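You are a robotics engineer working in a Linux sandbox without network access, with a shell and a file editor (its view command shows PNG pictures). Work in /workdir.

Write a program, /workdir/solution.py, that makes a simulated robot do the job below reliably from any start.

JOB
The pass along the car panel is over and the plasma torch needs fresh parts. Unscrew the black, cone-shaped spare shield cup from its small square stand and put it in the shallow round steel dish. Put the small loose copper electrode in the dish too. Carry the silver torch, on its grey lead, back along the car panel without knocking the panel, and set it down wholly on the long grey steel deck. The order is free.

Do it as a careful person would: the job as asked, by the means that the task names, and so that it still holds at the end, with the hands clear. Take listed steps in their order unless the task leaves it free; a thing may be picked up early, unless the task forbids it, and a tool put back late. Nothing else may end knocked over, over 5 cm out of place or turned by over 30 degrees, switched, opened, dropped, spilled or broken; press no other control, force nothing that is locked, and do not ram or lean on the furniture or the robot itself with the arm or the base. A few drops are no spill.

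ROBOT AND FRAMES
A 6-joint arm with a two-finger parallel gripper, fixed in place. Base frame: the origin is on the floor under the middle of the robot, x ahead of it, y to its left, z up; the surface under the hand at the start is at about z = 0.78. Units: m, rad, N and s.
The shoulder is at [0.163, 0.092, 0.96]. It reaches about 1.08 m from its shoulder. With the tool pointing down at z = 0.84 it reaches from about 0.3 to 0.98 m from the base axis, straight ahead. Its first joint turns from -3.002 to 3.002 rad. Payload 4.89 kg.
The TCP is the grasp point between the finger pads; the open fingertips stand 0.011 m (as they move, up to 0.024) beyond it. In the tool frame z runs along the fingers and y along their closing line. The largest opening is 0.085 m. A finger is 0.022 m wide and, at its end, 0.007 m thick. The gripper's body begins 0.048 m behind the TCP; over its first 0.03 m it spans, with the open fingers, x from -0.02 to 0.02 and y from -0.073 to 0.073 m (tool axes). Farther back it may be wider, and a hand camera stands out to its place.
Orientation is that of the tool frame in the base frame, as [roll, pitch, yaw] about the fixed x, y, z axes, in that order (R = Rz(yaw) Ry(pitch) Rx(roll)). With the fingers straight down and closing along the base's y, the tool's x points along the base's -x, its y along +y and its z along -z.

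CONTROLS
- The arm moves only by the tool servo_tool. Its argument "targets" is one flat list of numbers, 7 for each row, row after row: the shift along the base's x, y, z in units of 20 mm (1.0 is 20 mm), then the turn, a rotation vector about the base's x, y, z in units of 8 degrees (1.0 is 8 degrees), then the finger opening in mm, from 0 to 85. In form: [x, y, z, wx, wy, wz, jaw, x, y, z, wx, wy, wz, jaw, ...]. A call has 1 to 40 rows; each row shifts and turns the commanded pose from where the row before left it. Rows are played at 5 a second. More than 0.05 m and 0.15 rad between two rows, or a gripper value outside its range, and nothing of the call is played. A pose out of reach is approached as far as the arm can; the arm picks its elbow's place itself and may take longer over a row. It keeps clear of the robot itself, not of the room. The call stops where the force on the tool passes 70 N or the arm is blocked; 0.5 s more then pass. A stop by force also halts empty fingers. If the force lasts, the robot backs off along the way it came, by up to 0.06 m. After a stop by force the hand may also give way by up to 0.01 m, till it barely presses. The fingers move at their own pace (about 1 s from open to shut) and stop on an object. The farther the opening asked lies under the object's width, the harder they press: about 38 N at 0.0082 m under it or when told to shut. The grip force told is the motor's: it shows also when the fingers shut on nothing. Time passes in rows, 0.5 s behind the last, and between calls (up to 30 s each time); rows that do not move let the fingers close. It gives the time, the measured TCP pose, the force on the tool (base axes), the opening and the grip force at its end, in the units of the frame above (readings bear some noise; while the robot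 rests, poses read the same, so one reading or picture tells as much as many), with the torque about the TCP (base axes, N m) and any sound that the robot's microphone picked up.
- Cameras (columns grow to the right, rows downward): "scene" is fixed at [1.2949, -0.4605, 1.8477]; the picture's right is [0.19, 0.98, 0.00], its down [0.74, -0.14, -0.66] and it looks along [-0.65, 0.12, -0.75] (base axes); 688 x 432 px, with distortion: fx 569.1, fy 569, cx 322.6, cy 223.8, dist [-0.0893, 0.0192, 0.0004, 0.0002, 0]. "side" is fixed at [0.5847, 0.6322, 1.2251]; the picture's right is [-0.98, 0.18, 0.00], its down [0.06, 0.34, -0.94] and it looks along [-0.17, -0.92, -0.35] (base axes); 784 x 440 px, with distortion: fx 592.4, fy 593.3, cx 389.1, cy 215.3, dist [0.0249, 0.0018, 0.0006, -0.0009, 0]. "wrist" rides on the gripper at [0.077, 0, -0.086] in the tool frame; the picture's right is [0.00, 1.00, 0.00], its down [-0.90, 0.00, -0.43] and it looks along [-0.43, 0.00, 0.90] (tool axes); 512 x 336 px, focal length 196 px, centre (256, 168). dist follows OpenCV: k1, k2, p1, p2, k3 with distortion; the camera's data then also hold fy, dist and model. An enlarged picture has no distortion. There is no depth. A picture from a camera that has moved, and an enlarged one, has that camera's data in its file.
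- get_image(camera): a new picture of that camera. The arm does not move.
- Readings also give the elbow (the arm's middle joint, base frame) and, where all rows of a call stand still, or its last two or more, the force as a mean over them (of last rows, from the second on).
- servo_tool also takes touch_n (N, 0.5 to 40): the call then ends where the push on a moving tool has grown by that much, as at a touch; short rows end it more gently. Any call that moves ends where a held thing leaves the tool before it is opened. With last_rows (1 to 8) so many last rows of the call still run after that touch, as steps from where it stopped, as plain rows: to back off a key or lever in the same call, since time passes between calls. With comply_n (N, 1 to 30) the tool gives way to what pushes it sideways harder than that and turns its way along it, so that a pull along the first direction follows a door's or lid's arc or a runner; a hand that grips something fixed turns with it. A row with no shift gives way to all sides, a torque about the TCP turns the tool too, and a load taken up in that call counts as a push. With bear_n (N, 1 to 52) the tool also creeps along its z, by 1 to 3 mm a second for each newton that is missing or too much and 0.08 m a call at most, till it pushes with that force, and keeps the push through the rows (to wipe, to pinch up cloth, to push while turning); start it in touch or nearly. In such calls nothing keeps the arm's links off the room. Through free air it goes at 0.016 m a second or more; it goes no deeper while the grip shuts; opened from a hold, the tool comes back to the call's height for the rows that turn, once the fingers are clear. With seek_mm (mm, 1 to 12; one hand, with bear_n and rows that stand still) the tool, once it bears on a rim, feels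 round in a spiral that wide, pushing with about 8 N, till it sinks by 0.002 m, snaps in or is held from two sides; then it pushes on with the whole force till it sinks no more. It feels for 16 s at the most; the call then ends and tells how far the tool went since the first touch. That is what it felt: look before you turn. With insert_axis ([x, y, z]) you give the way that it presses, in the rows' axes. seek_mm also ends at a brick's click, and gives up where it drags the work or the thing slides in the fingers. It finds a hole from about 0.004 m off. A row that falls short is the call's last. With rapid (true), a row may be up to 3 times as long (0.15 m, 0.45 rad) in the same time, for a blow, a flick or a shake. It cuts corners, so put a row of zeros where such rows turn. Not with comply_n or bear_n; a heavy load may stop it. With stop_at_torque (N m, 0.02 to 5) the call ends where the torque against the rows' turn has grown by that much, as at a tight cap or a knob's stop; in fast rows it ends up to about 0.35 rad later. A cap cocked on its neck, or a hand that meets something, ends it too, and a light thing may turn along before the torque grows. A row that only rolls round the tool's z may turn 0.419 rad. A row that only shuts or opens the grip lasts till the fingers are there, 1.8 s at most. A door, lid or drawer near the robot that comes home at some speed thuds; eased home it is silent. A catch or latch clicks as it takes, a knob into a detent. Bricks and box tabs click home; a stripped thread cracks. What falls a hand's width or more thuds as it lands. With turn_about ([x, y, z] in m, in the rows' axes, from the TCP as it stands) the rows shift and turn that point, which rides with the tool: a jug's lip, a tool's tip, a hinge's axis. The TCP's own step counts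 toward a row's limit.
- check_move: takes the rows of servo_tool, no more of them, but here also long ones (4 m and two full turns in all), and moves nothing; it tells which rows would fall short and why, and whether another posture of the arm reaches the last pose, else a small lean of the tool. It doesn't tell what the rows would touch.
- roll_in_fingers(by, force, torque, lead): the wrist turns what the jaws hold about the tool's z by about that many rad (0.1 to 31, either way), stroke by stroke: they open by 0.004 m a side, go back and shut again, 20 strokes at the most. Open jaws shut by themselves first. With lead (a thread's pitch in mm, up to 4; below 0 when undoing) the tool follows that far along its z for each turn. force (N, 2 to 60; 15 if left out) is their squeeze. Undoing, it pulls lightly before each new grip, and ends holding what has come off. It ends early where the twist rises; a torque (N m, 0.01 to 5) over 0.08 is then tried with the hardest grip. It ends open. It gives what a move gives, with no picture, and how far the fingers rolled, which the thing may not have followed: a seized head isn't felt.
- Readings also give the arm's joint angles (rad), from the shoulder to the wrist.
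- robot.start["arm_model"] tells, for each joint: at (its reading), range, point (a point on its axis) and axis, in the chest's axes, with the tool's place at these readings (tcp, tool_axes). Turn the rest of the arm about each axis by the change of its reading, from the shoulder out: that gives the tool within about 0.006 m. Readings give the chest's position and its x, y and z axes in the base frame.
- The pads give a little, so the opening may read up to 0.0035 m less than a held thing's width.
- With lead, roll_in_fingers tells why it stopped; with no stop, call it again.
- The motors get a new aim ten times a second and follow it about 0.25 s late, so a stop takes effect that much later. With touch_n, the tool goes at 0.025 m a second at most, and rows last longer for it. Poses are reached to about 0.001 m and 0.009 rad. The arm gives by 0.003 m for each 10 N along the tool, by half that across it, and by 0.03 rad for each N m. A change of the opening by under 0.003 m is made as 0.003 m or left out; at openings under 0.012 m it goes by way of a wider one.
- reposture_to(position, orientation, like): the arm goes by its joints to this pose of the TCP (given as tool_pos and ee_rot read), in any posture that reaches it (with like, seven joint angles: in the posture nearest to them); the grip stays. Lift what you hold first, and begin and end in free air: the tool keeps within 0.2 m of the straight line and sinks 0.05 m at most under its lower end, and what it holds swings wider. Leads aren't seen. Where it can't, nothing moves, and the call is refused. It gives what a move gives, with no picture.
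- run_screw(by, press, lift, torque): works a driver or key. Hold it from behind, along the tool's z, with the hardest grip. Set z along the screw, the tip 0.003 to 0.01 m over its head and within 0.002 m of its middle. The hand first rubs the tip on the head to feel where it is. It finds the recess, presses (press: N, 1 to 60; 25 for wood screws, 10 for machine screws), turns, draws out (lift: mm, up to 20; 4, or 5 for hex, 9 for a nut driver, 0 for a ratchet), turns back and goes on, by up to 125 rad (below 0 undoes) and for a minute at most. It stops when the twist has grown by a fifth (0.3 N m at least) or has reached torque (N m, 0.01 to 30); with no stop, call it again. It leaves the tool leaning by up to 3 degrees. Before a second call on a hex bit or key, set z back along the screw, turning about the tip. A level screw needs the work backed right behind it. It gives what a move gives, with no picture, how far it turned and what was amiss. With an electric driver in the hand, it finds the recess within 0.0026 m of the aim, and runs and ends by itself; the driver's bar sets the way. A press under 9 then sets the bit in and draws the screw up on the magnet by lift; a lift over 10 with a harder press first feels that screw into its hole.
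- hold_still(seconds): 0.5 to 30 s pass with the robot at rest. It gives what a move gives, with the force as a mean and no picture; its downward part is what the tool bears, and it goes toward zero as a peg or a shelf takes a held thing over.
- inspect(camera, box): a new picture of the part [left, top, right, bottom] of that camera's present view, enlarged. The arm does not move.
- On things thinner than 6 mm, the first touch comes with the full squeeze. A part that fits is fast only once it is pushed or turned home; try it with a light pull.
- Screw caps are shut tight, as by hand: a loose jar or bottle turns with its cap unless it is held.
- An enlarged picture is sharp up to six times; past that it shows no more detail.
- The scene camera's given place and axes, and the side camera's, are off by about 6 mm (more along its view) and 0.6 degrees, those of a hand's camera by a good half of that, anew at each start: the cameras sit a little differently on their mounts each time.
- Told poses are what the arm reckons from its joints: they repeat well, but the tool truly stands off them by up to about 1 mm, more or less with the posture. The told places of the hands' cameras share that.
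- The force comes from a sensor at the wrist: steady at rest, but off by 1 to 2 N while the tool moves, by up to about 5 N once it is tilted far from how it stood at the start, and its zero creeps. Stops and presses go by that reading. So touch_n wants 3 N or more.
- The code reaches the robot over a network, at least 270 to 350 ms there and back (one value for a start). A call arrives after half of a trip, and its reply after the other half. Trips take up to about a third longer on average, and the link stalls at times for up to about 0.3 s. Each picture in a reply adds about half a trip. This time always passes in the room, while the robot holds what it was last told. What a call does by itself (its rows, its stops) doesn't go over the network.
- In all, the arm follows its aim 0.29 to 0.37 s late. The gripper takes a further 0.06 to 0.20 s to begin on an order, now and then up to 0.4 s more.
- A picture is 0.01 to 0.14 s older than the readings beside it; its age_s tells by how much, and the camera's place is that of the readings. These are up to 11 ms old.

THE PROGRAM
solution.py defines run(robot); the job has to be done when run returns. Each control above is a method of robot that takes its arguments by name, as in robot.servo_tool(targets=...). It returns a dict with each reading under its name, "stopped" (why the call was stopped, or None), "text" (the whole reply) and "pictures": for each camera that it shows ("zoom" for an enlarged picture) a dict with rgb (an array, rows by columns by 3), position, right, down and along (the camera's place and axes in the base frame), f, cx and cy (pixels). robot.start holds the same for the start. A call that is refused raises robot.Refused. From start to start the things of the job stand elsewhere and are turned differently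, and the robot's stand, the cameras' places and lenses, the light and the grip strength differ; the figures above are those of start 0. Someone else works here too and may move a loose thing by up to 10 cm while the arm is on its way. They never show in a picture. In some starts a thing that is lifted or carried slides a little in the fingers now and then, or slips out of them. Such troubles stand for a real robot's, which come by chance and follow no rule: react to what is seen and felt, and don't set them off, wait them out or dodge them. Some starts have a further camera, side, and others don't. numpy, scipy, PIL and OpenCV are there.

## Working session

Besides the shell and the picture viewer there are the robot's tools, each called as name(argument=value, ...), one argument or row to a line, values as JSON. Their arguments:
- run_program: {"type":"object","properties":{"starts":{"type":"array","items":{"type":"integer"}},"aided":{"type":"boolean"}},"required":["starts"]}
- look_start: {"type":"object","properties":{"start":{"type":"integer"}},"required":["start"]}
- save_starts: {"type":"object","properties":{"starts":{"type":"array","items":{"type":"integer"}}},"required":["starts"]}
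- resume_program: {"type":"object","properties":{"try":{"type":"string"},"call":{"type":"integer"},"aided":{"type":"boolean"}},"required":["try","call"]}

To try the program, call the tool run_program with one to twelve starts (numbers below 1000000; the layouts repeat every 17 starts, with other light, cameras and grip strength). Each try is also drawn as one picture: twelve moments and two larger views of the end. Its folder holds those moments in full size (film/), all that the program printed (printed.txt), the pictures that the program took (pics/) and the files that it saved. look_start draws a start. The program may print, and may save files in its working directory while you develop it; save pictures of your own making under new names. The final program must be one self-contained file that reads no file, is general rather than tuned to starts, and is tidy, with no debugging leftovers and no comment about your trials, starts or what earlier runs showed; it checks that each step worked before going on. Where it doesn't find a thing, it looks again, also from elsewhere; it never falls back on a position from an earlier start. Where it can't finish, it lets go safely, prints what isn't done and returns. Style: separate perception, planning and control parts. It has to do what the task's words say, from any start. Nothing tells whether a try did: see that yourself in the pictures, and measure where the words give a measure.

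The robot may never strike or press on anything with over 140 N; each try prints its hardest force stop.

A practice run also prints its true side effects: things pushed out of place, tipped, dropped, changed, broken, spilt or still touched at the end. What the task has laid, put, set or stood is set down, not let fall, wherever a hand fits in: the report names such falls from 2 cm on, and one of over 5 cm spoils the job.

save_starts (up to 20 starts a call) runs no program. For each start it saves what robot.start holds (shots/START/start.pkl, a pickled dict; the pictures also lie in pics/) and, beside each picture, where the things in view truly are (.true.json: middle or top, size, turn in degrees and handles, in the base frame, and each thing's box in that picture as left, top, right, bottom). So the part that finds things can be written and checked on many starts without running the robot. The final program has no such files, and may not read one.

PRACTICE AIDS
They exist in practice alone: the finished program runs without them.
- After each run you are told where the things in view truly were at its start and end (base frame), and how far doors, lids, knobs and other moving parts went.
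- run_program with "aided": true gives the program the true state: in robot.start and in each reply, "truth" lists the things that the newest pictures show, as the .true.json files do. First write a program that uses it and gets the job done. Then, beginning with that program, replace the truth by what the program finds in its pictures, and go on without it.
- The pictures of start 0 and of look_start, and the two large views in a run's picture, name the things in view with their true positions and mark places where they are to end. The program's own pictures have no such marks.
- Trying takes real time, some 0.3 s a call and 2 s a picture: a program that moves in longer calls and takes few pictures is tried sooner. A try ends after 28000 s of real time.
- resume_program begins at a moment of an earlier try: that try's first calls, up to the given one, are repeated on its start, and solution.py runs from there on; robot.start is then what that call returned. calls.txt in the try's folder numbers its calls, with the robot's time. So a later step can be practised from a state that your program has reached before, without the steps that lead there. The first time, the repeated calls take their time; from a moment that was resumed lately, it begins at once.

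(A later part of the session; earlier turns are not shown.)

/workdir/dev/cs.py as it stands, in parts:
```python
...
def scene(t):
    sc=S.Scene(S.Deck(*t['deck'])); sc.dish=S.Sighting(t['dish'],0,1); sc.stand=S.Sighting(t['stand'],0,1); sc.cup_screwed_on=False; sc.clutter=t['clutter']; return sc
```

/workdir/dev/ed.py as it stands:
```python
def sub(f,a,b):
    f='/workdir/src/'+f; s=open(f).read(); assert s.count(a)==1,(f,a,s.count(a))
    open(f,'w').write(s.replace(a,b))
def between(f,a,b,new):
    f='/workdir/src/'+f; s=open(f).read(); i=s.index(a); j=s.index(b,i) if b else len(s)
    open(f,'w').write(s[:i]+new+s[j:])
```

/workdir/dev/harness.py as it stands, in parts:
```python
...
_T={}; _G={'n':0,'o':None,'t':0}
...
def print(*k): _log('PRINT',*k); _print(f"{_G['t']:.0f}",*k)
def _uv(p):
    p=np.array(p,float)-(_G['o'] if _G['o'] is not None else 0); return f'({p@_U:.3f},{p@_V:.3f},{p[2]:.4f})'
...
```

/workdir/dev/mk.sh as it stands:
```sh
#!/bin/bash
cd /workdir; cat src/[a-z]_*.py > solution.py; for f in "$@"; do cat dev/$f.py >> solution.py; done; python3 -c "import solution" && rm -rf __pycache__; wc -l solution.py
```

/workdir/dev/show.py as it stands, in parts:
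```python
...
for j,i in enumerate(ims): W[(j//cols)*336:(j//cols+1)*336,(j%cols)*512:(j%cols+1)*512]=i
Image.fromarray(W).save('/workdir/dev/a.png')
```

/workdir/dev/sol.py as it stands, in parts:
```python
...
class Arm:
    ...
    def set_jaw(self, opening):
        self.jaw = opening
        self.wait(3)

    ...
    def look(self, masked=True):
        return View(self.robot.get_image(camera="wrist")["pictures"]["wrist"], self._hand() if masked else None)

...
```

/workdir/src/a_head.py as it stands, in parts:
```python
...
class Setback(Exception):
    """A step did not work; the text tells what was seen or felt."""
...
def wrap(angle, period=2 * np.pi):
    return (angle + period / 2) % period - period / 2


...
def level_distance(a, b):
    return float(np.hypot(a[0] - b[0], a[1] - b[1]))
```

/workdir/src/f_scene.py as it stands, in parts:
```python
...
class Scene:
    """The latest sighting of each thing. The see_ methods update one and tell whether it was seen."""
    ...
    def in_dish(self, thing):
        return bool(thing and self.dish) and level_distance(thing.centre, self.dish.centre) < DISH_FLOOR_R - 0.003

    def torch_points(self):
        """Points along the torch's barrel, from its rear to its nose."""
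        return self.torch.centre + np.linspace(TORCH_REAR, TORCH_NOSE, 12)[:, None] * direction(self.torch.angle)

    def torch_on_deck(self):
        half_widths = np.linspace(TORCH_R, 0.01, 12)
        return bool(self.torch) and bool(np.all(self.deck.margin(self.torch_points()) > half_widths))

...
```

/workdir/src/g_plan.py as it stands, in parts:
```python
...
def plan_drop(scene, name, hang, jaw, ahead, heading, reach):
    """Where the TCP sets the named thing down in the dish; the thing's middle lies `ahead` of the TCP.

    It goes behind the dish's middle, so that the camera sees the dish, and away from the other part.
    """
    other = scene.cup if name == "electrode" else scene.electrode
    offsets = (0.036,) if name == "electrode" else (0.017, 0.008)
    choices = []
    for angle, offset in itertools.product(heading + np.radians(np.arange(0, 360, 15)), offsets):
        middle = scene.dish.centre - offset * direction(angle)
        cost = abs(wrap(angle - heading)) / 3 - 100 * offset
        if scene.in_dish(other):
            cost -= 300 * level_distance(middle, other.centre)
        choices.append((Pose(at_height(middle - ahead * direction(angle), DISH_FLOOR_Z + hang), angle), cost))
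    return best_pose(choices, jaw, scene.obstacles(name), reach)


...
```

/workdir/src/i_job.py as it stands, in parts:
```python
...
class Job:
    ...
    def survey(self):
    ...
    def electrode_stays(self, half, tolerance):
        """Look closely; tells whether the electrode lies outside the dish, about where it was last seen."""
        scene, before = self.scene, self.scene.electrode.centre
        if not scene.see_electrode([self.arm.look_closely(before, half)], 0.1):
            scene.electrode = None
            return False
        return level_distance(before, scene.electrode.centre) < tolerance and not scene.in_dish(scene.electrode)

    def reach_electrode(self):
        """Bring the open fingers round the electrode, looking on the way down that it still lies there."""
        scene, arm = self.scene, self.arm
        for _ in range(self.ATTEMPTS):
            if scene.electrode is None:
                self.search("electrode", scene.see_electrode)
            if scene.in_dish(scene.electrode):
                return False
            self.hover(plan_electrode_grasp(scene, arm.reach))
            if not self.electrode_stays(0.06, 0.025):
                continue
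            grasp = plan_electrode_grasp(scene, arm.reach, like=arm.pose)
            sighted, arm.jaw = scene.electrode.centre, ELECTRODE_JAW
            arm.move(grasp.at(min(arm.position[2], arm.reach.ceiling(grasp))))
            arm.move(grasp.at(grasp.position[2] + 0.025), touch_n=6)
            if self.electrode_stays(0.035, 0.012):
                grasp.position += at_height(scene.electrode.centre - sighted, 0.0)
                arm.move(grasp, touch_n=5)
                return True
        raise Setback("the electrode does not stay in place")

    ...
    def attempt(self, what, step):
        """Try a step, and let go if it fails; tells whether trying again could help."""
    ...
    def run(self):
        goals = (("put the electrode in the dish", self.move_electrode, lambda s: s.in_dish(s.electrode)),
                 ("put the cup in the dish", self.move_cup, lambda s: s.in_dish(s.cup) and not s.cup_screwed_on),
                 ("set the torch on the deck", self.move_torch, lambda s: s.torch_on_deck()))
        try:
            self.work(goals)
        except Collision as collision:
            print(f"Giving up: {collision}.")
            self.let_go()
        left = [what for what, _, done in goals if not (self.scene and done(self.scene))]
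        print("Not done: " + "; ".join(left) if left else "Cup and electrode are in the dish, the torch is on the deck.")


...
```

```bash
cd /workdir; grep -H "While trying to set the torch\|held thing left" runs/0*/printed.txt | grep -v "fell short" | cut -c1-150 | sed 's/runs\///; s/printed.txt//' | head -30; echo; for s in 51 52 53 54 55 56 57 58 59 60 61 62; do grep -c "grip_torch" runs/021_start$s/log.txt; done | tr '\n' ' '
```

```text
013_start5/:273 While trying to set the torch on the deck: the hand stopped short: out of reach.
014_start26/:133 While trying to set the torch on the deck: the hand stopped short: stopped in row 4: the force on the tool passed its
014_start26/:140 While trying to set the torch on the deck: the hand stopped short: stopped in row 4: the force on the tool passed its
014_start26/:148 While trying to set the torch on the deck: the hand stopped short: stopped in row 4: the force on the tool passed its
014_start26/:157 While trying to set the torch on the deck: the hand stopped short: stopped in row 4: the force on the tool passed its
014_start26/:165 While trying to set the torch on the deck: the hand stopped short: stopped in row 4: the force on the tool passed its
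014_start26/:281 While trying to set the torch on the deck: the hand stopped short: stopped in row 4: the force on the tool passed its
014_start26/:289 While trying to set the torch on the deck: the hand stopped short: stopped in row 4: the force on the tool passed its
014_start26/:298 While trying to set the torch on the deck: the hand stopped short: stopped in row 4: the force on the tool passed its
014_start26/:306 While trying to set the torch on the deck: the hand stopped short: stopped in row 4: the force on the tool passed its
014_start26/:314 While trying to set the torch on the deck: the hand stopped short: stopped in row 4: the force on the tool passed its
014_start9/:141 While trying to set the torch on the deck: the hand stopped short: stopped in row 4: the force on the tool passed its 
014_start9/:150 While trying to set the torch on the deck: the hand stopped short: stopped in row 4: the force on the tool passed its 
014_start9/:158 While trying to set the torch on the deck: the hand stopped short: stopped in row 4: the force on the tool passed its 
014_start9/:166 While trying to set the torch on the deck: the hand stopped short: stopped in row 4: the force on the tool passed its 
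014_start9/:175 While trying to set the torch on the deck: the hand stopped short: stopped in row 4: the force on the tool passed its 
014_start9/:305 While trying to set the torch on the deck: the hand stopped short: stopped in row 4: the force on the tool passed its 
014_start9/:314 While trying to set the torch on the deck: the hand stopped short: stopped in row 4: the force on the tool passed its 
014_start9/:323 While trying to set the torch on the deck: the hand stopped short: stopped in row 4: the force on the tool passed its 
014_start9/:332 While trying to set the torch on the deck: the hand stopped short: stopped in row 4: the force on the tool passed its 
014_start9/:340 While trying to set the torch on the deck: the hand stopped short: stopped in row 4: the force on the tool passed its 
015_start7/:74 While trying to put the electrode in the dish: the hand stopped in row 5: the held thing left the tool; the commanded p
018_start34/:173 While trying to put the cup in the dish: the hand stopped in row 5: the held thing left the tool; the commanded pose 
018_start43/:156 While trying to put the cup in the dish: the hand stopped in row 5: the held thing left the tool; the commanded pose 
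019_start1/:<run_path>.Setback: the hand stopped in row 3: the held thing left the tool; the commanded pose is now the measured one
019_start5/:<run_path>.Setback: the hand stopped in row 7: the held thing left the tool; the commanded pose is now the measured one
019_start7/:<run_path>.Setback: the hand stopped in row 18: the held thing left the tool; the commanded pose is now the measured one
020_start7/:<run_path>.Setback: the hand stopped in row 7: the held thing left the tool; the commanded pose is now the measured one
021_start55/:72 While trying to put the electrode in the dish: the hand stopped in row 3: the held thing left the tool; the commanded 

1 1 1 1 1 1 1 1 1 1 1 1 
```

```bash
cd /workdir; grep -il "torch" runs/0*/printed.txt | wc -l; grep -H -i "slip\|left the tool" runs/0*/printed.txt | cut -c1-200 | sed 's/runs\///; s/printed.txt//' | grep -v "^019\|^02\|^018" | head; grep -l "held thing left" runs/*/log.txt runs/*/calls.txt 2>/dev/null | head -20; ls runs | sed 's/_start.*//' | uniq -c | tr '\n' ' '
```

```text
44
015_start7/:74 While trying to put the electrode in the dish: the hand stopped in row 5: the held thing left the tool; the commanded pose is now the measured one.
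runs/013_start5/log.txt
runs/015_start7/log.txt
runs/018_start34/log.txt
runs/018_start43/log.txt
runs/019_start1/log.txt
runs/019_start5/log.txt
runs/019_start7/log.txt
runs/020_start7/log.txt
runs/021_start55/log.txt
      1 002       1 003       1 004       1 005       1 006       1 007       1 008       1 009       2 010       8 011      12 012       4 013      12 014      12 015       1 016       3 017      12 018       8 019       6 020      12 021 
```

```bash
cd /workdir; grep -n -B8 -A25 "held thing left" runs/013_start5/log.txt | cut -c1-230 | head -70
```

```text
111- 138.5    . 5  (0.239,0.126,0.8992) h-74 [-0.3, -0.1, -1.5] tz 0.04 gap 0.0497 41.7 
112- 140.5    . 5  (0.205,0.162,0.8995) h-74 [0.2, -0.7, -1.4] tz 0.01 gap 0.0497 42.5 
113- 142.5    . 5  (0.170,0.199,0.8990) h-74 [0.2, -0.3, -1.3] tz 0.01 gap 0.0497 42.3 
114- 143.9    . 2  (0.163,0.207,0.8995) h-74 [0.2, -0.2, -1.4] tz 0.01 gap 0.0497 42.4 
115- 143.9    pic 13 get_image
116- 143.9   find_dish (0.196,0.187,0.0000) a0 s0.58 err3.1 [true (0.199,0.189,0.8010) y135.0 t0] 0.0s
117- 143.9   plan_drop (0.196,0.187,0.8235) h-74 0.0s
118- 146.2    . 4  (0.196,0.188,0.9001) h-74 [-0.4, -0.2, -1.2] tz 0.04 gap 0.0497 42.7 
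119: 149.7    . 29 {'touch_n': 4} (0.197,0.187,0.8601) h-74 [-0.7, -0.5, 0.9] tz 0.03 gap 0.0318 2.3 ['stopped in row 14: the held thing left the tool; the commanded pose is']
120- 151.7    . 3  (0.196,0.188,0.8601) h-74 [0.36, 0.02, 0.54] tz 0.04 gap 0.0476 0.2 
121- 154.1    . 7  (0.196,0.187,0.9602) h-74 [0.0, 0.0, -0.5] tz 0.03 gap 0.0476 0.1 
122- 156.3    . 3  (0.196,0.187,0.9600) h-74 [-0.08, -0.05, -0.43] tz 0.03 gap 0.0851 0.0 
123- 156.3 check_dish
124- 157.4    . 1  (0.161,0.206,0.9596) h-74 [-0.2, 0.2, 0.1] tz 0.01 gap 0.0851 0.1 
125- 157.4    pic 14 get_image
126- 157.4   find_dish (0.200,0.188,0.0000) a0 s0.59 err1.4 [true (0.199,0.189,0.8010) y135.0 t0] 0.0s
127- 157.4    pic 15 inspect
128- 157.4   find_cup (0.199,0.186,0.8230) up s0.67 err2.8 [true (0.197,0.187,0.8310) y3.0 t0] 0.5s
129- 157.4   find_electrode None 0.0s
130- 162.7    . 13  (0.220,0.223,0.9600) h-164 [-0.4, 0.1, -0.1] tz 0.03 gap 0.0851 0.0 
131- 162.7    pic 16 get_image
132- 162.7   find_dish (0.195,0.188,0.0000) a0 s0.56 err3.5 [true (0.199,0.189,0.8010) y135.0 t0] 0.0s
133- 162.7    pic 17 inspect
134- 162.7   find_electrode (0.296,0.088,0.8080) a-22 s0.16 err249.5 [true (0.508,0.220,0.7850) y179.0 t2] 0.0s
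135- 162.7 move_torch
136- 165.9    . 5  (0.219,0.224,1.1404) h-164 [0.0, -0.1, -0.2] tz 0.01 gap 0.0851 0.1 
137- 168.2    . 6  (0.423,0.148,1.1397) h-135 [-0.1, 0.4, 0.1] tz 0.04 gap 0.0851 0.0 
138- 168.2    pic 18 get_image
139- 171.2    . 7  (0.153,0.150,1.1400) h-136 [0.3, 0.2, 0.3] tz 0.06 gap 0.0851 0.1 
140- 171.2    pic 19 get_image
141- 171.2   find_dish (0.201,0.187,0.0000) a0 s0.55 err2.9 [true (0.199,0.189,0.8010) y135.0 t0] 0.1s
142- 171.2   find_stand (0.310,0.067,0.0000) a46 s0.58 err2.4 [true (0.309,0.069,0.7970) y135.0 t0] 0.1s
143- 171.2   find_clutter (212, 4) 0.0s
144- 171.2 check_torch
```

```bash
cd /workdir; for f in runs/*/log.txt; do c=$(grep -c "grip_torch" $f); [ $c -gt 1 ] && echo $f $c; done; echo; for f in runs/0{11,12,13,14,15,18,21}*/log.txt; do awk -v f=$f '/grip_torch/{on=1} /set_torch_down/{on=0} on && /find_block/{split($3,a,","); z=a[3]; sub(/\)/,"",z); s=s" "int((z-tz)*1000)} on && /   \. /{for(i=1;i<=NF;i++) if($i ~ /^\(/){split($i,b,","); tz=b[3]; sub(/\)/,"",tz); break}} END{print f, s}' $f; done | sed 's/runs\///; s/\/log.txt//' | awk 'NF>2' | tail -45
```

```text
runs/013_start20/log.txt 2

014_start0  12 12 10 9 9 8 6 8 8
014_start16  16 14 14 10 8 8 2 4 4
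014_start18  20 20 16 18 18 15 13 16 16
014_start19  10 10 8 6 8 6 6 5 6
014_start20  20 22 18 18 18 15 15 16 16
014_start22  16 16 14 14 13 12 12 11 12
014_start23  10 10 6 8 6 4 12 3 6
014_start24  20 18 18 12 11 10 8 4 4
014_start5  8 10 4 4 4 4 0 0 -2
014_start7  22 24 20 20 20 20 18 12 12
015_start22  16 18 13 14 14 12 10 11 11
015_start26  18 18 16 18 17 16 18 15 16
015_start27  18 18 16 16 16 14 12 13 14
015_start29  16 16 12 13 12 12 10 11 12
015_start30  14 14 10 10 10 8 6 8 8
015_start31  24 26 20 11 8 8 0 2 2
015_start32  24 22 22 20 20 20 19 20 20
015_start33  16 16 14 14 14 14 12 12 14
015_start5  10 10 10 9 8 8 8 6 7
015_start7  22 22 19 20 20 17 18 18 18
015_start9  8 8 6 6 6 3 2 4 4
018_start28  29 30 26 28 26 23 28 24 20
018_start34  16 18 16 15 16 14 13 13 14
018_start35  20 20 20 17 18 16 34 15 18
018_start36  24 24 22 20 21 20 34 17 18
018_start37  13 14 12 12 12 10 6 8 8
018_start38  10 12 9 8 10 7 7 8 6
018_start39  10 12 10 8 8 5 6 5 6
018_start40  18 18 16 15 16 13 10 10 6
018_start41  18 18 16 16 16 14 14 14 14
018_start42  14 14 12 12 12 10 8 9 10
018_start43  10 8 8 8 0 -2 -2 -2 -2
018_start45  12 12 10 10 10 8 6 2 0
021_start51  18 18 16 16 16 16 14 16 14
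021_start52  26 26 24 22 24 24 20 22 22
021_start53  16 16 14 14 14 11 12 12 12
021_start54  13 14 12 12 10 8 8 4 4
021_start55  16 16 16 16 15 12 10 10 12
021_start56  18 18 18 16 18 16 14 14 16
021_start57  12 12 8 8 8 6 3 2 2
021_start58  15 15 16 15 8 6 4 6 4
021_start59  10 10 8 7 7 8 5 6 6
021_start60  14 14 12 12 12 11 9 11 10
021_start61  24 24 20 20 20 18 18 18 18
021_start62  22 22 20 20 19 18 17 18 18
```

```bash
cd /workdir; awk '/grip_torch/{on=1} on' runs/013_start20/log.txt | cut -c1-220 | head -60
```

```text
 760.5 grip_torch
 761.8    . 2  (0.352,-0.521,0.9421) h43 [0.2, -0.17, 1.31] tz 0.04 gap 0.07 0.1 
 764.1    . 3  (0.351,-0.521,0.9423) h43 [-1.02, 1.09, 1.48] tz 0.11 gap 0.036 34.5 
 764.1    pic 172 get_image
 764.1   find_block (0.354,-0.521,0.9623) a43 s0.82 err2.7 [true (0.352,-0.500,0.8710) y133.0 t90] 1.1s
 767.1    . 3  (0.352,-0.521,0.9628) h43 [-2.4, 1.9, 5.6] tz -0.09 gap 0.036 11.8 
 767.1    pic 173 get_image
 767.1   find_block (0.355,-0.522,0.9608) a43 s0.90 err3.8 [true (0.353,-0.500,0.8710) y132.0 t90] 0.9s
 767.1 set_torch_down
 770.0    . 11 {'touch_n': 10} (0.352,-0.521,0.9629) h42 [0.6, 1.4, -3.6] tz -0.08 gap 0.036 34.5 ['stopped in row 4: the force on the tool changed by as much as was aske']
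 771.7    . 4  (0.352,-0.520,0.9632) h43 [0.6, 0.64, -2.93] tz -0.15 gap 0.036 34.1 
 774.0    . 3  (0.352,-0.520,0.9632) h43 [0.08, 0.82, -0.52] tz 0.01 gap 0.0448 0.0 
 775.7    . 1 {'touch_n': 6} (0.352,-0.520,0.9405) h43 [1.0, -0.1, 0.9] tz 0.05 gap 0.0448 0.1 
 775.7 grip_torch
 777.0    . 2  (0.352,-0.520,0.9405) h43 [0.85, 0.0, 0.91] tz 0.05 gap 0.0448 0.0 
 778.9    . 3  (0.352,-0.520,0.9406) h43 [0.53, 0.23, 1.11] tz 0.01 gap 0.036 35.1 
 778.9    pic 174 get_image
 778.9   find_block (0.355,-0.519,0.9626) a43 s0.77 err3.7 [true (0.353,-0.500,0.8710) y132.0 t90] 1.1s
 781.9    . 3  (0.351,-0.521,0.9592) h43 [-1.1, -0.3, -13.9] tz -0.21 gap 0.036 34.9 
 785.3    . 2 {'touch_n': 25} (0.322,-0.468,0.9609) h43 [-0.3, -1.7, -15.3] tz 0.12 gap 0.0356 34.6 
 785.3    pic 175 get_image
 785.3   find_block (0.325,-0.471,0.9809) a43 s0.71 err6.3 [true (0.323,-0.444,0.8920) y133.0 t87] 1.3s
 792.8    . 4 {'touch_n': 25} (0.321,-0.346,0.9604) h43 [-0.3, -0.5, -14.9] tz 0.13 gap 0.0356 34.6 
 792.8    pic 176 get_image
 792.8   find_block (0.324,-0.350,0.9784) a43 s0.77 err7.5 [true (0.322,-0.322,0.8910) y133.0 t87] 1.2s
 801.4    . 4 {'touch_n': 25} (0.322,-0.195,0.9588) h43 [-0.9, -1.6, -16.3] tz 0.11 gap 0.0356 35.3 
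 801.4    pic 177 get_image
 801.4   find_block (0.325,-0.197,0.9788) a43 s0.85 err7.0 [true (0.323,-0.170,0.8900) y133.0 t87] 1.4s
 806.1    . 2 {'touch_n': 25} (0.323,-0.164,0.9987) h43 [-1.1, -1.9, -17.5] tz 0.1 gap 0.0356 34.7 
 806.1    pic 178 get_image
 806.1   find_block (0.326,-0.169,1.0167) a43 s0.81 err11.1 [true (0.325,-0.137,0.9300) y133.0 t85] 1.1s
 813.5    . 4 {'touch_n': 25} (0.383,-0.054,0.9970) h42 [-3.0, 1.2, -17.6] tz -0.41 gap 0.036 34.9 
 813.5    pic 179 get_image
 813.5   find_block (0.388,-0.062,1.0130) a46 s0.71 err14.4 [true (0.383,-0.028,0.9280) y131.0 t84] 1.1s
 822.0    . 4 {'touch_n': 25} (0.445,0.079,0.9996) h42 [-6.4, -0.5, -17.3] tz -0.86 gap 0.0364 34.7 
 822.0    pic 180 get_image
 822.0   find_block (0.450,0.076,1.0176) a42 s0.83 err7.1 [true (0.445,0.101,0.9290) y131.0 t88] 1.0s
 827.8    . 3 {'touch_n': 25} (0.445,0.165,0.9979) h43 [-6.3, -0.2, -17.3] tz -0.89 gap 0.0364 34.8 
 827.8    pic 181 get_image
 827.8   find_block (0.449,0.162,1.0139) a43 s0.86 err5.5 [true (0.446,0.186,0.9240) y131.0 t89] 1.3s
 827.8 set_torch_down
 833.8    . 22 {'touch_n': 10} (0.445,0.167,0.9543) h42 [-3.3, -0.4, -14.5] tz -0.66 gap 0.0364 35.2 ['stopped in row 18: the force on the tool changed by as much as was ask']
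 835.5    . 4  (0.445,0.168,0.9524) h42 [-3.02, 1.57, -8.25] tz -0.64 gap 0.0364 34.9 
 837.1    . 4  (0.445,0.168,0.9515) h42 [-2.91, 2.3, -4.77] tz -0.65 gap 0.0364 35.3 
 838.8    . 4  (0.444,0.168,0.9509) h42 [-2.49, 2.82, -4.1] tz -0.66 gap 0.0364 34.6 
 840.5    . 4  (0.444,0.168,0.9503) h42 [-2.56, 2.93, -4.06] tz -0.65 gap 0.0364 34.7 
 842.2    . 4  (0.444,0.167,0.9502) h42 [-3.64, 2.28, -3.59] tz -0.61 gap 0.0364 34.9 
 845.2    . 3  (0.443,0.167,0.9508) h41 [-0.26, 0.14, -1.39] tz -0.01 gap 0.0708 0.0 
 847.1    . 3  (0.443,0.167,0.9508) h41 [0.64, 0.03, 0.71] tz -0.01 gap 0.0852 0.0 
 849.4    . 7  (0.445,0.167,1.0569) h43 [0.7, -0.4, 0.5] tz -0.03 gap 0.0852 0.2 
 850.9    . 3  (0.446,0.167,1.0567) h43 [0.9, -0.5, 0.36] tz -0.03 gap 0.0852 0.0 
 850.9 check_torch
 852.1    . 2  (0.446,0.167,1.1201) h43 [1.0, -0.5, 0.2] tz 0.0 gap 0.0852 0.0 
 855.6    . 13  (0.447,0.237,1.1203) h133 [0.3, -0.3, 0.8] tz 0.03 gap 0.0852 0.1 
 855.6    pic 182 get_image
 857.3    . 2  (0.445,0.167,1.1195) h133 [0.9, -1.1, 0.8] tz 0.01 gap 0.0852 0.0 
 857.3    pic 183 get_image
 857.3   find_torch (0.430,0.157,0.0000) a31 s0.59 err4.4 [true (0.437,0.174,0.8720) y123.0 t90] 2.9s
 857.3 check_dish
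 863.6    . 6  (0.313,0.333,1.1198) h133 [0.4, -0.4, 0.6] tz -0.03 gap 0.0852 0.0 
```

```bash
cd /workdir/dev; cat > /tmp/e2.py <<'EOF'
import sys; sys.path.insert(0,'/workdir/dev')
from ed import *
sub('f_scene.py','''    def torch_points(self):''','''    def electrode_placed(self):
        """Whether the electrode lies in the dish, and not where the cup still has to go."""
        return self.in_dish(self.electrode) and (
            self.in_dish(self.cup) or level_distance(self.electrode.centre, self.dish.centre) > 0.022)

    def torch_points(self):''')
sub('i_job.py','''tells whether the electrode lies outside the dish, about where it was last seen.''','''tells whether the electrode still waits about where it was last seen.''')
sub('i_job.py','''< tolerance and not scene.in_dish(scene.electrode)''','''< tolerance and not scene.electrode_placed()''')
sub('i_job.py','''            if scene.in_dish(scene.electrode):
                return False''','''            if scene.electrode_placed():
                return False''')
sub('i_job.py','''self.move_electrode, lambda s: s.in_dish(s.electrode)),''','''self.move_electrode, Scene.electrode_placed),''')
sub('i_job.py','''self.move_cup, lambda s: s.in_dish(s.cup) and not s.cup_screwed_on),''','''self.move_cup, Scene.cup_placed),''')
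sub('i_job.py','''self.move_torch, lambda s: s.torch_on_deck()))''','''self.move_torch, Scene.torch_on_deck))''')
sub('f_scene.py','''    def electrode_placed(self):''','''    def cup_placed(self):
        return self.in_dish(self.cup) and not self.cup_screwed_on

    def electrode_placed(self):''')
sub('f_scene.py','''            self.in_dish(self.cup) or level_distance''','''            self.cup_placed() or level_distance''')
sub('g_plan.py','''else (0.017, 0.008)''','''else (0.026, 0.017, 0.008)''')
sub('g_plan.py','''        cost = abs(wrap(angle - heading)) / 3 - 100 * offset
        if scene.in_dish(other):
            cost -= 300 * level_distance(middle, other.centre)''','''        cost = abs(wrap(angle - heading)) / 3 + 100 * abs(offset - 0.017)
        if scene.in_dish(other):
            cost -= 300 * min(level_distance(middle, other.centre), 0.05 if name == "cup" else 1.0)''')
EOF
python3 /tmp/e2.py
cat > tdrop.py <<'EOF'


def _tdrop(robot):
    job=Job(robot); arm=job.arm; job.survey(); sc=job.scene
    k=int(abs(robot.start['pictures']['wrist']['rgb'].sum()))%5
    n=[0]; at=(3,5,6,7,8)[k]; orig=job.block_height
    def hook():
        n[0]+=1
        if n[0]==at:
            print('DROP at',at,_uv(arm.position)); arm.set_jaw(0.042); arm.set_jaw(0); arm.look(); t=_T['plasma torch']; print('gap',arm.gap,_uv(t['centre']),t['yaw'],t['tilt'])
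            if arm.gap<0.03: raise Setback('dropped')
        return orig()
    job.block_height=hook
    for _ in range(4):
        if sc.torch_on_deck() or not job.attempt('torch',job.move_torch): break
    print('RESULT',sc.torch_on_deck())
_run=_tdrop
EOF
cd ..; dev/mk.sh harness tdrop
```

```text
1635 solution.py
```

```bash
cd /workdir; sed -i 's/at=(3,5,6,7,8)\[k\]/at=(4,6,7,8,7)[k]/' dev/tdrop.py; dev/mk.sh harness tdrop
```

```text
1635 solution.py
```

run_program(
  starts=[0,2,4,7,9,13,15,16],
  aided=true,
)

```text
start 0: the program ran to its end; ended at 197 s after 82 calls; force stops 0; side effects: none; picture: runs/022_start0/film.png
truly, at the start (base frame, m): left cup stand middle [0.624, -0.083, 0.797], turned 135.0 degrees; spare shield cup middle [0.624, -0.083, 0.84], turned 135.0 degrees; steel parts dish middle [0.481, 0.054, 0.801], turned -135.0 degrees; spare electrode middle [0.789, -0.247, 0.785], turned -92.0 degrees; plasma torch middle [0.227, -0.636, 0.871], turned 133.0 degrees; steel deck top [1.068, -0.502, 0.78], turned 135.0 degrees; near right strap nut middle [0.527, -0.465, 0.812], turned 135.0 degrees; near right strap middle [0.554, -0.466, 0.805], turned to -0.0 degrees (shut 0.0, open 50.0); shield cup middle [0.309, -0.558, 0.809], turned 133.0 degrees
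truly, at the end (base frame, m): left cup stand middle [0.624, -0.083, 0.797], turned 135.0 degrees; spare shield cup middle [0.624, -0.083, 0.84], turned 135.0 degrees; steel parts dish middle [0.481, 0.054, 0.801], turned -135.0 degrees; spare electrode middle [0.789, -0.247, 0.785], turned -92.0 degrees; plasma torch middle [0.74, -0.187, 0.872], turned 128.0 degrees; steel deck top [1.068, -0.502, 0.78], turned 135.0 degrees; shield cup middle [0.83, -0.119, 0.81], turned 128.0 degrees; near right strap middle [0.554, -0.466, 0.805], turned to -0.0 degrees (shut 0.0, open 50.0)
truly, parts that move: near right strap turns from 0 (shut) to 50 (open) degrees: -0 at the start, -0 to -0 on the way, -0 at the end
115 DROP at 7 (0.358,-0.054,0.9990)
119 gap 0.0 (0.371,-0.030,0.8710) 130.0 90
119 While trying to torch: dropped.
197 RESULT True

start 2: the program ran to its end; ended at 192 s after 84 calls; force stops 0; side effects: none; picture: runs/022_start2/film.png
truly, at the start (base frame, m): left cup stand middle [0.608, -0.212, 0.797], turned 135.0 degrees; spare shield cup middle [0.608, -0.212, 0.84], turned 135.0 degrees; steel parts dish middle [0.74, -0.008, 0.801], turned 44.0 degrees; spare electrode middle [0.841, -0.084, 0.785], turned -169.0 degrees; plasma torch middle [0.227, -0.636, 0.871], turned 133.0 degrees; steel deck top [1.068, -0.502, 0.78], turned 135.0 degrees; shield cup middle [0.309, -0.558, 0.809], turned 133.0 degrees; near right strap nut middle [0.527, -0.465, 0.812], turned 135.0 degrees; near right strap middle [0.554, -0.466, 0.805], turned to -0.0 degrees (shut 0.0, open 50.0)
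truly, at the end (base frame, m): left cup stand middle [0.608, -0.212, 0.797], turned 135.0 degrees; spare shield cup middle [0.608, -0.212, 0.84], turned 135.0 degrees; steel parts dish middle [0.74, -0.008, 0.801], turned 44.0 degrees; spare electrode middle [0.841, -0.084, 0.785], turned -169.0 degrees; plasma torch middle [0.782, -0.24, 0.873], turned 126.0 degrees; steel deck top [1.068, -0.502, 0.78], turned 135.0 degrees; shield cup middle [0.87, -0.177, 0.803], turned 126.0 degrees; near right strap middle [0.554, -0.466, 0.805], turned to 0.0 degrees (shut 0.0, open 50.0)
truly, parts that move: near right strap turns from 0 (shut) to 50 (open) degrees: -0 at the start, -0 to -0 on the way, 0 at the end
110 DROP at 7 (0.385,-0.061,0.9992)
114 gap 0.0 (0.379,-0.038,0.8710) 128.0 90
114 While trying to torch: dropped.
191 RESULT True

start 4: the program ran to its end; ended at 193 s after 82 calls; force stops 0; side effects: none; picture: runs/022_start4/film.png
truly, at the start (base frame, m): left cup stand middle [0.682, -0.095, 0.797], turned 135.0 degrees; spare shield cup middle [0.682, -0.095, 0.84], turned 135.0 degrees; steel parts dish middle [0.689, 0.067, 0.801], turned 135.0 degrees; spare electrode middle [0.763, -0.059, 0.785], turned 28.0 degrees; plasma torch middle [0.262, -0.671, 0.871], turned 133.0 degrees; steel deck top [1.103, -0.537, 0.78], turned 135.0 degrees; near right strap nut middle [0.562, -0.5, 0.812], turned 135.0 degrees; near right strap middle [0.589, -0.501, 0.805], turned to -0.0 degrees (shut 0.0, open 50.0); shield cup middle [0.344, -0.594, 0.809], turned 133.0 degrees
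truly, at the end (base frame, m): left cup stand middle [0.682, -0.095, 0.797], turned 135.0 degrees; spare shield cup middle [0.682, -0.095, 0.84], turned 135.0 degrees; steel parts dish middle [0.689, 0.067, 0.801], turned 135.0 degrees; spare electrode middle [0.763, -0.059, 0.785], turned 28.0 degrees; plasma torch middle [0.792, -0.255, 0.872], turned 123.0 degrees; steel deck top [1.103, -0.537, 0.78], turned 135.0 degrees; shield cup middle [0.888, -0.195, 0.81], turned 123.0 degrees; near right strap middle [0.589, -0.501, 0.805], turned to 0.0 degrees (shut 0.0, open 50.0)
truly, parts that move: near right strap turns from 0 (shut) to 50 (open) degrees: -0 at the start, -0 to -0 on the way, 0 at the end
112 DROP at 7 (0.376,-0.057,0.9972)
116 gap 0.0 (0.371,-0.025,0.8720) 130.0 90
116 While trying to torch: dropped.
192 RESULT True

start 7: the program ran to its end; ended at 196 s after 83 calls; force stops 0; side effects: none; picture: runs/022_start7/film.png
truly, at the start (base frame, m): left cup stand middle [0.528, -0.18, 0.797], turned 135.0 degrees; spare shield cup middle [0.528, -0.18, 0.84], turned 135.0 degrees; steel parts dish middle [0.702, 0.053, 0.801], turned 33.0 degrees; spare electrode middle [0.608, -0.149, 0.785], turned 49.0 degrees; plasma torch middle [0.227, -0.636, 0.871], turned 133.0 degrees; tape measure middle [0.474, 0.057, 0.813], turned -145.0 degrees
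truly, at the end (base frame, m): left cup stand middle [0.528, -0.18, 0.797], turned 135.0 degrees; spare shield cup middle [0.528, -0.18, 0.84], turned 135.0 degrees; steel parts dish middle [0.702, 0.053, 0.801], turned 33.0 degrees; spare electrode middle [0.608, -0.149, 0.785], turned 49.0 degrees; plasma torch middle [0.75, -0.231, 0.872], turned 122.0 degrees; steel deck top [1.068, -0.502, 0.78], turned 135.0 degrees; shield cup middle [0.847, -0.173, 0.81], turned 122.0 degrees; near right strap middle [0.554, -0.466, 0.805], turned to 0.0 degrees (shut 0.0, open 50.0); near right strap nut middle [0.527, -0.465, 0.812], turned 135.0 degrees
truly, parts that move: near right strap turns from 0 (shut) to 50 (open) degrees: -0 at the start, -0 to -0 on the way, 0 at the end
114 DROP at 7 (0.379,-0.061,1.0012)
118 gap 0.0 (0.383,-0.030,0.8710) 127.0 90
118 While trying to torch: dropped.
195 RESULT True

start 9: the program ran to its end; ended at 197 s after 82 calls; force stops 0; side effects: none; picture: runs/022_start9/film.png
truly, at the start (base frame, m): left cup stand middle [0.681, -0.144, 0.797], turned 135.0 degrees; spare shield cup middle [0.681, -0.144, 0.84], turned 135.0 degrees; steel parts dish middle [0.688, 0.019, 0.801], turned 135.0 degrees; spare electrode middle [0.879, 0.029, 0.785], turned -160.0 degrees; plasma torch middle [0.298, -0.565, 0.871], turned 133.0 degrees; steel deck top [1.138, -0.431, 0.78], turned 135.0 degrees; shield cup middle [0.379, -0.488, 0.809], turned 133.0 degrees
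truly, at the end (base frame, m): left cup stand middle [0.681, -0.144, 0.797], turned 135.0 degrees; spare shield cup middle [0.681, -0.144, 0.84], turned 135.0 degrees; steel parts dish middle [0.688, 0.019, 0.801], turned 135.0 degrees; spare electrode middle [0.879, 0.029, 0.785], turned -160.0 degrees; plasma torch middle [0.831, -0.148, 0.872], turned 123.0 degrees; steel deck top [1.138, -0.431, 0.78], turned 135.0 degrees; shield cup middle [0.927, -0.089, 0.81], turned 123.0 degrees; tape measure middle [0.628, 0.094, 0.813], turned -145.0 degrees; near right strap middle [0.625, -0.395, 0.805], turned to 0.0 degrees (shut 0.0, open 50.0)
truly, parts that move: near right strap turns from 0 (shut) to 50 (open) degrees: -0 at the start, -0 to -0 on the way, 0 at the end
113 DROP at 7 (0.379,-0.052,0.9975)
117 gap 0.0 (0.383,-0.036,0.8710) 127.0 90
117 While trying to torch: dropped.
196 RESULT True

start 13: the program ran to its end; ended at 193 s after 83 calls; force stops 0; side effects: none; picture: runs/022_start13/film.png
truly, at the start (base frame, m): left cup stand middle [0.58, -0.184, 0.797], turned 135.0 degrees; spare shield cup middle [0.58, -0.184, 0.84], turned 135.0 degrees; steel parts dish middle [0.641, -0.02, 0.801], turned 51.0 degrees; spare electrode middle [0.82, -0.109, 0.785], turned 119.0 degrees; plasma torch middle [0.227, -0.636, 0.871], turned 133.0 degrees; steel deck top [1.068, -0.502, 0.78], turned 135.0 degrees; tape measure middle [0.527, 0.053, 0.813], turned -145.0 degrees
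truly, at the end (base frame, m): left cup stand middle [0.58, -0.184, 0.797], turned 135.0 degrees; spare shield cup middle [0.58, -0.184, 0.84], turned 135.0 degrees; steel parts dish middle [0.641, -0.02, 0.801], turned 51.0 degrees; spare electrode middle [0.82, -0.109, 0.785], turned 119.0 degrees; plasma torch middle [0.786, -0.238, 0.873], turned 125.0 degrees; steel deck top [1.068, -0.502, 0.78], turned 135.0 degrees; shield cup middle [0.874, -0.177, 0.803], turned 125.0 degrees; near right strap middle [0.554, -0.466, 0.805], turned to -0.0 degrees (shut 0.0, open 50.0)
truly, parts that move: near right strap turns from 0 (shut) to 50 (open) degrees: -0 at the start, -0 to -0 on the way, -0 at the end
106 DROP at 6 (0.316,-0.169,0.9982)
109 gap 0.0 (0.332,-0.142,0.8720) 131.0 90
109 While trying to torch: dropped.
192 RESULT True

start 15: the program ran to its end; ended at 195 s after 85 calls; force stops 0; side effects: none; picture: runs/022_start15/film.png
truly, at the start (base frame, m): left cup stand middle [0.689, -0.152, 0.797], turned 135.0 degrees; spare shield cup middle [0.689, -0.152, 0.84], turned 135.0 degrees; steel parts dish middle [0.697, 0.011, 0.801], turned 135.0 degrees; spare electrode middle [0.842, -0.028, 0.785], turned -104.0 degrees; plasma torch middle [0.333, -0.6, 0.871], turned 133.0 degrees; tape measure middle [0.636, 0.085, 0.813], turned -145.0 degrees
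truly, at the end (base frame, m): left cup stand middle [0.689, -0.152, 0.797], turned 135.0 degrees; spare shield cup middle [0.689, -0.152, 0.84], turned 135.0 degrees; steel parts dish middle [0.697, 0.011, 0.801], turned 135.0 degrees; spare electrode middle [0.842, -0.028, 0.785], turned -104.0 degrees; plasma torch middle [0.867, -0.183, 0.872], turned 122.0 degrees; steel deck top [1.174, -0.467, 0.78], turned 135.0 degrees; shield cup middle [0.963, -0.125, 0.81], turned 122.0 degrees; near right strap middle [0.66, -0.43, 0.805], turned to -0.0 degrees (shut 0.0, open 50.0); near right strap nut middle [0.633, -0.429, 0.812], turned 135.0 degrees
truly, parts that move: near right strap turns from 0 (shut) to 50 (open) degrees: -0 at the start, -0 to -0 on the way, -0 at the end
106 DROP at 6 (0.319,-0.171,0.9985)
109 gap 0.0 (0.334,-0.137,0.8710) 131.0 90
109 While trying to torch: dropped.
194 RESULT True

start 16: the program ran to its end; ended at 188 s after 82 calls; force stops 0; side effects: none; picture: runs/022_start16/film.png
truly, at the start (base frame, m): left cup stand middle [0.648, -0.129, 0.797], turned 135.0 degrees; spare shield cup middle [0.648, -0.129, 0.84], turned 135.0 degrees; steel parts dish middle [0.73, 0.071, 0.801], turned -124.0 degrees; spare electrode middle [0.608, 0.02, 0.785], turned 82.0 degrees; plasma torch middle [0.298, -0.636, 0.871], turned 133.0 degrees; steel deck top [1.138, -0.502, 0.78], turned 135.0 degrees
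truly, at the end (base frame, m): left cup stand middle [0.648, -0.129, 0.797], turned 135.0 degrees; spare shield cup middle [0.648, -0.129, 0.84], turned 135.0 degrees; steel parts dish middle [0.73, 0.071, 0.801], turned -124.0 degrees; spare electrode middle [0.608, 0.02, 0.785], turned 82.0 degrees; plasma torch middle [0.827, -0.228, 0.872], turned 122.0 degrees; steel deck top [1.138, -0.502, 0.78], turned 135.0 degrees; shield cup middle [0.923, -0.17, 0.81], turned 122.0 degrees; near right strap middle [0.625, -0.466, 0.805], turned to -0.0 degrees (shut 0.0, open 50.0); near right strap nut middle [0.598, -0.465, 0.812], turned 135.0 degrees
truly, parts that move: near right strap turns from 0 (shut) to 50 (open) degrees: -0 at the start, -0 to -0 on the way, -0 at the end
102 DROP at 6 (0.320,-0.173,0.9980)
106 gap 0.0 (0.342,-0.135,0.8710) 130.0 90
106 While trying to torch: dropped.
187 RESULT True
```

View /workdir/runs/022_start13/film.png

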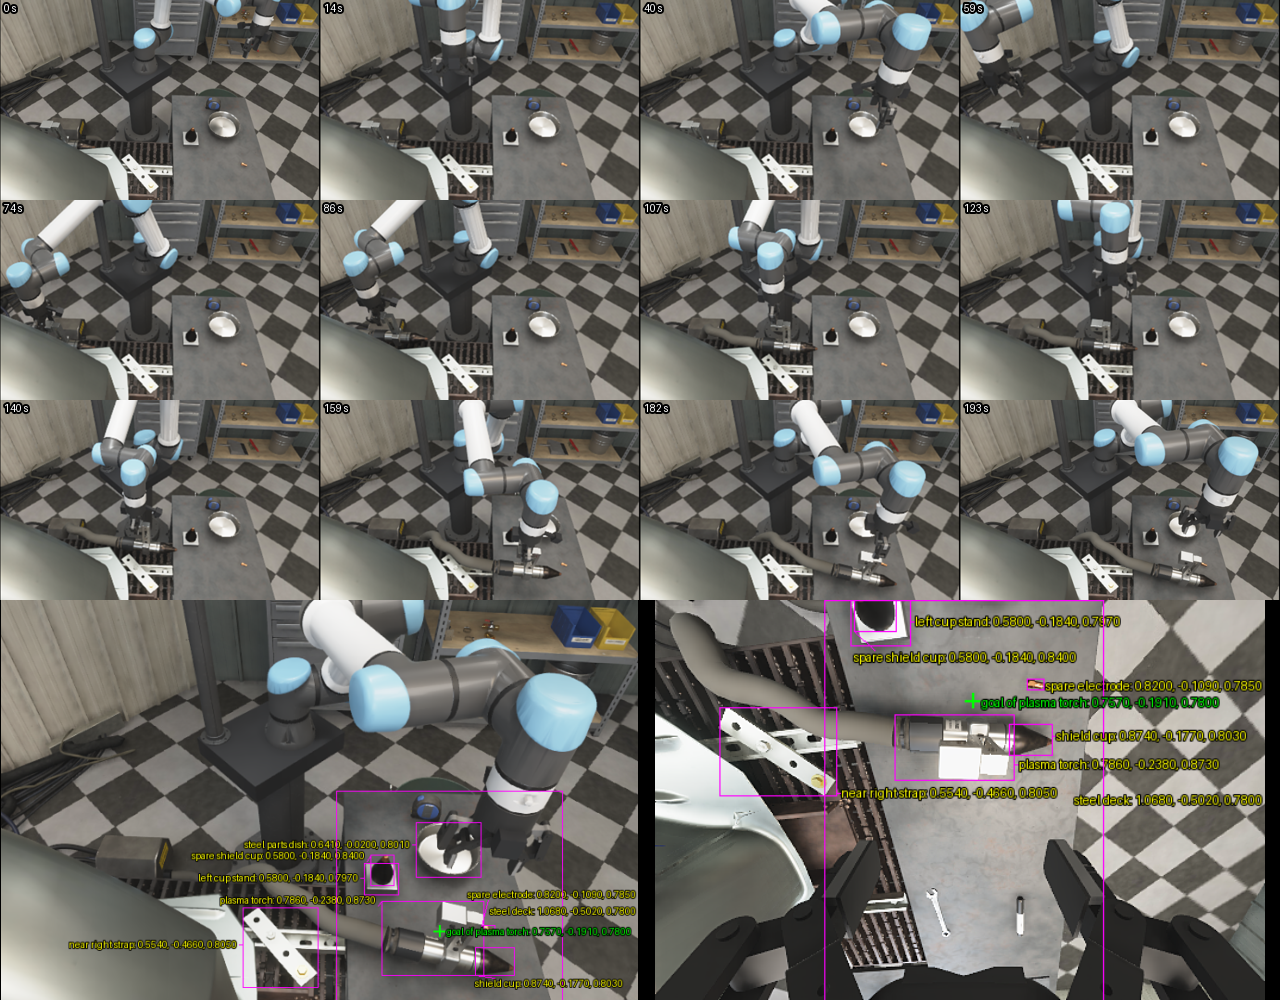

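```bash
cd /workdir; awk '$1>150' runs/022_start13/log.txt | cut -c1-200 | grep -v "pic " | tail -32
```

```text
 151.0    . 5 {'touch_n': 25} (0.390,-0.058,0.9997) h42 [-5.3, -0.8, -13.5] tz -0.45 gap 0.0359 42.7 
 151.0   find_block (0.393,-0.059,1.0177) a42 s0.74 err3.3 [true (0.391,-0.040,0.9280) y132.0 t91] 0.9s
 159.5    . 6 {'touch_n': 25} (0.465,0.077,0.9951) h41 [-8.4, 0.4, -17.7] tz -1.27 gap 0.0359 42.8 
 159.5   find_block (0.467,0.075,1.0111) a41 s0.82 err3.5 [true (0.465,0.096,0.9230) y131.0 t92] 0.9s
 165.2    . 4 {'touch_n': 25} (0.467,0.162,0.9970) h43 [-7.5, -0.1, -17.2] tz -1.19 gap 0.0359 42.5 
 165.2   find_block (0.469,0.163,1.0150) a43 s0.84 err5.1 [true (0.467,0.180,0.9250) y132.0 t92] 0.9s
 165.2 set_torch_down
 171.4    . 22 {'touch_n': 10} (0.466,0.163,0.9464) h41 [-4.0, 1.0, -11.8] tz -1.01 gap 0.0359 42.8 ["stopped in row 20: the force on the tool changed by as much as was asked; the commanded pose now l
 173.2    . 4  (0.466,0.162,0.9466) h41 [-5.95, 1.46, -6.25] tz -0.97 gap 0.0359 42.9 
 174.9    . 4  (0.466,0.163,0.9463) h41 [-6.85, 0.77, -2.95] tz -0.99 gap 0.0359 43.0 
 177.9    . 3  (0.465,0.162,0.9467) h39 [-0.64, 0.07, -2.26] tz 0.03 gap 0.0703 0.1 ["out of reach, approached as far as the arm can: row 1 (row 1: the arm can't take that pose from this posture; shor
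 179.8    . 3  (0.465,0.162,0.9466) h39 [-0.19, -0.09, -0.09] tz 0.03 gap 0.0851 0.0 
 182.3    . 8  (0.466,0.163,1.0560) h39 [-0.1, -0.2, -0.1] tz 0.01 gap 0.0851 0.1 
 183.4    . 1  (0.466,0.163,1.0625) h39 [-0.2, -0.1, -0.6] tz 0.01 gap 0.0851 0.0 
 184.9    . 3  (0.466,0.163,1.0624) h39 [-0.11, -0.15, -0.5] tz 0.01 gap 0.0851 0.0 
 184.9 check_torch
 186.4    . 3  (0.467,0.163,1.1202) h39 [-0.1, 0.4, -0.5] tz 0.02 gap 0.0851 0.1 
 190.2    . 13  (0.474,0.234,1.1208) h129 [-0.6, 0.0, -0.4] tz 0.0 gap 0.0851 0.0 
 192.3    . 3  (0.466,0.163,1.1202) h129 [0.2, 0.1, -0.2] tz 0.01 gap 0.0851 0.1 
 192.3   find_torch (0.461,0.149,0.0000) a36 s0.40 err7.2 [true (0.464,0.177,0.8730) y125.0 t94] 2.2s
 192.3 PRINT RESULT True
```

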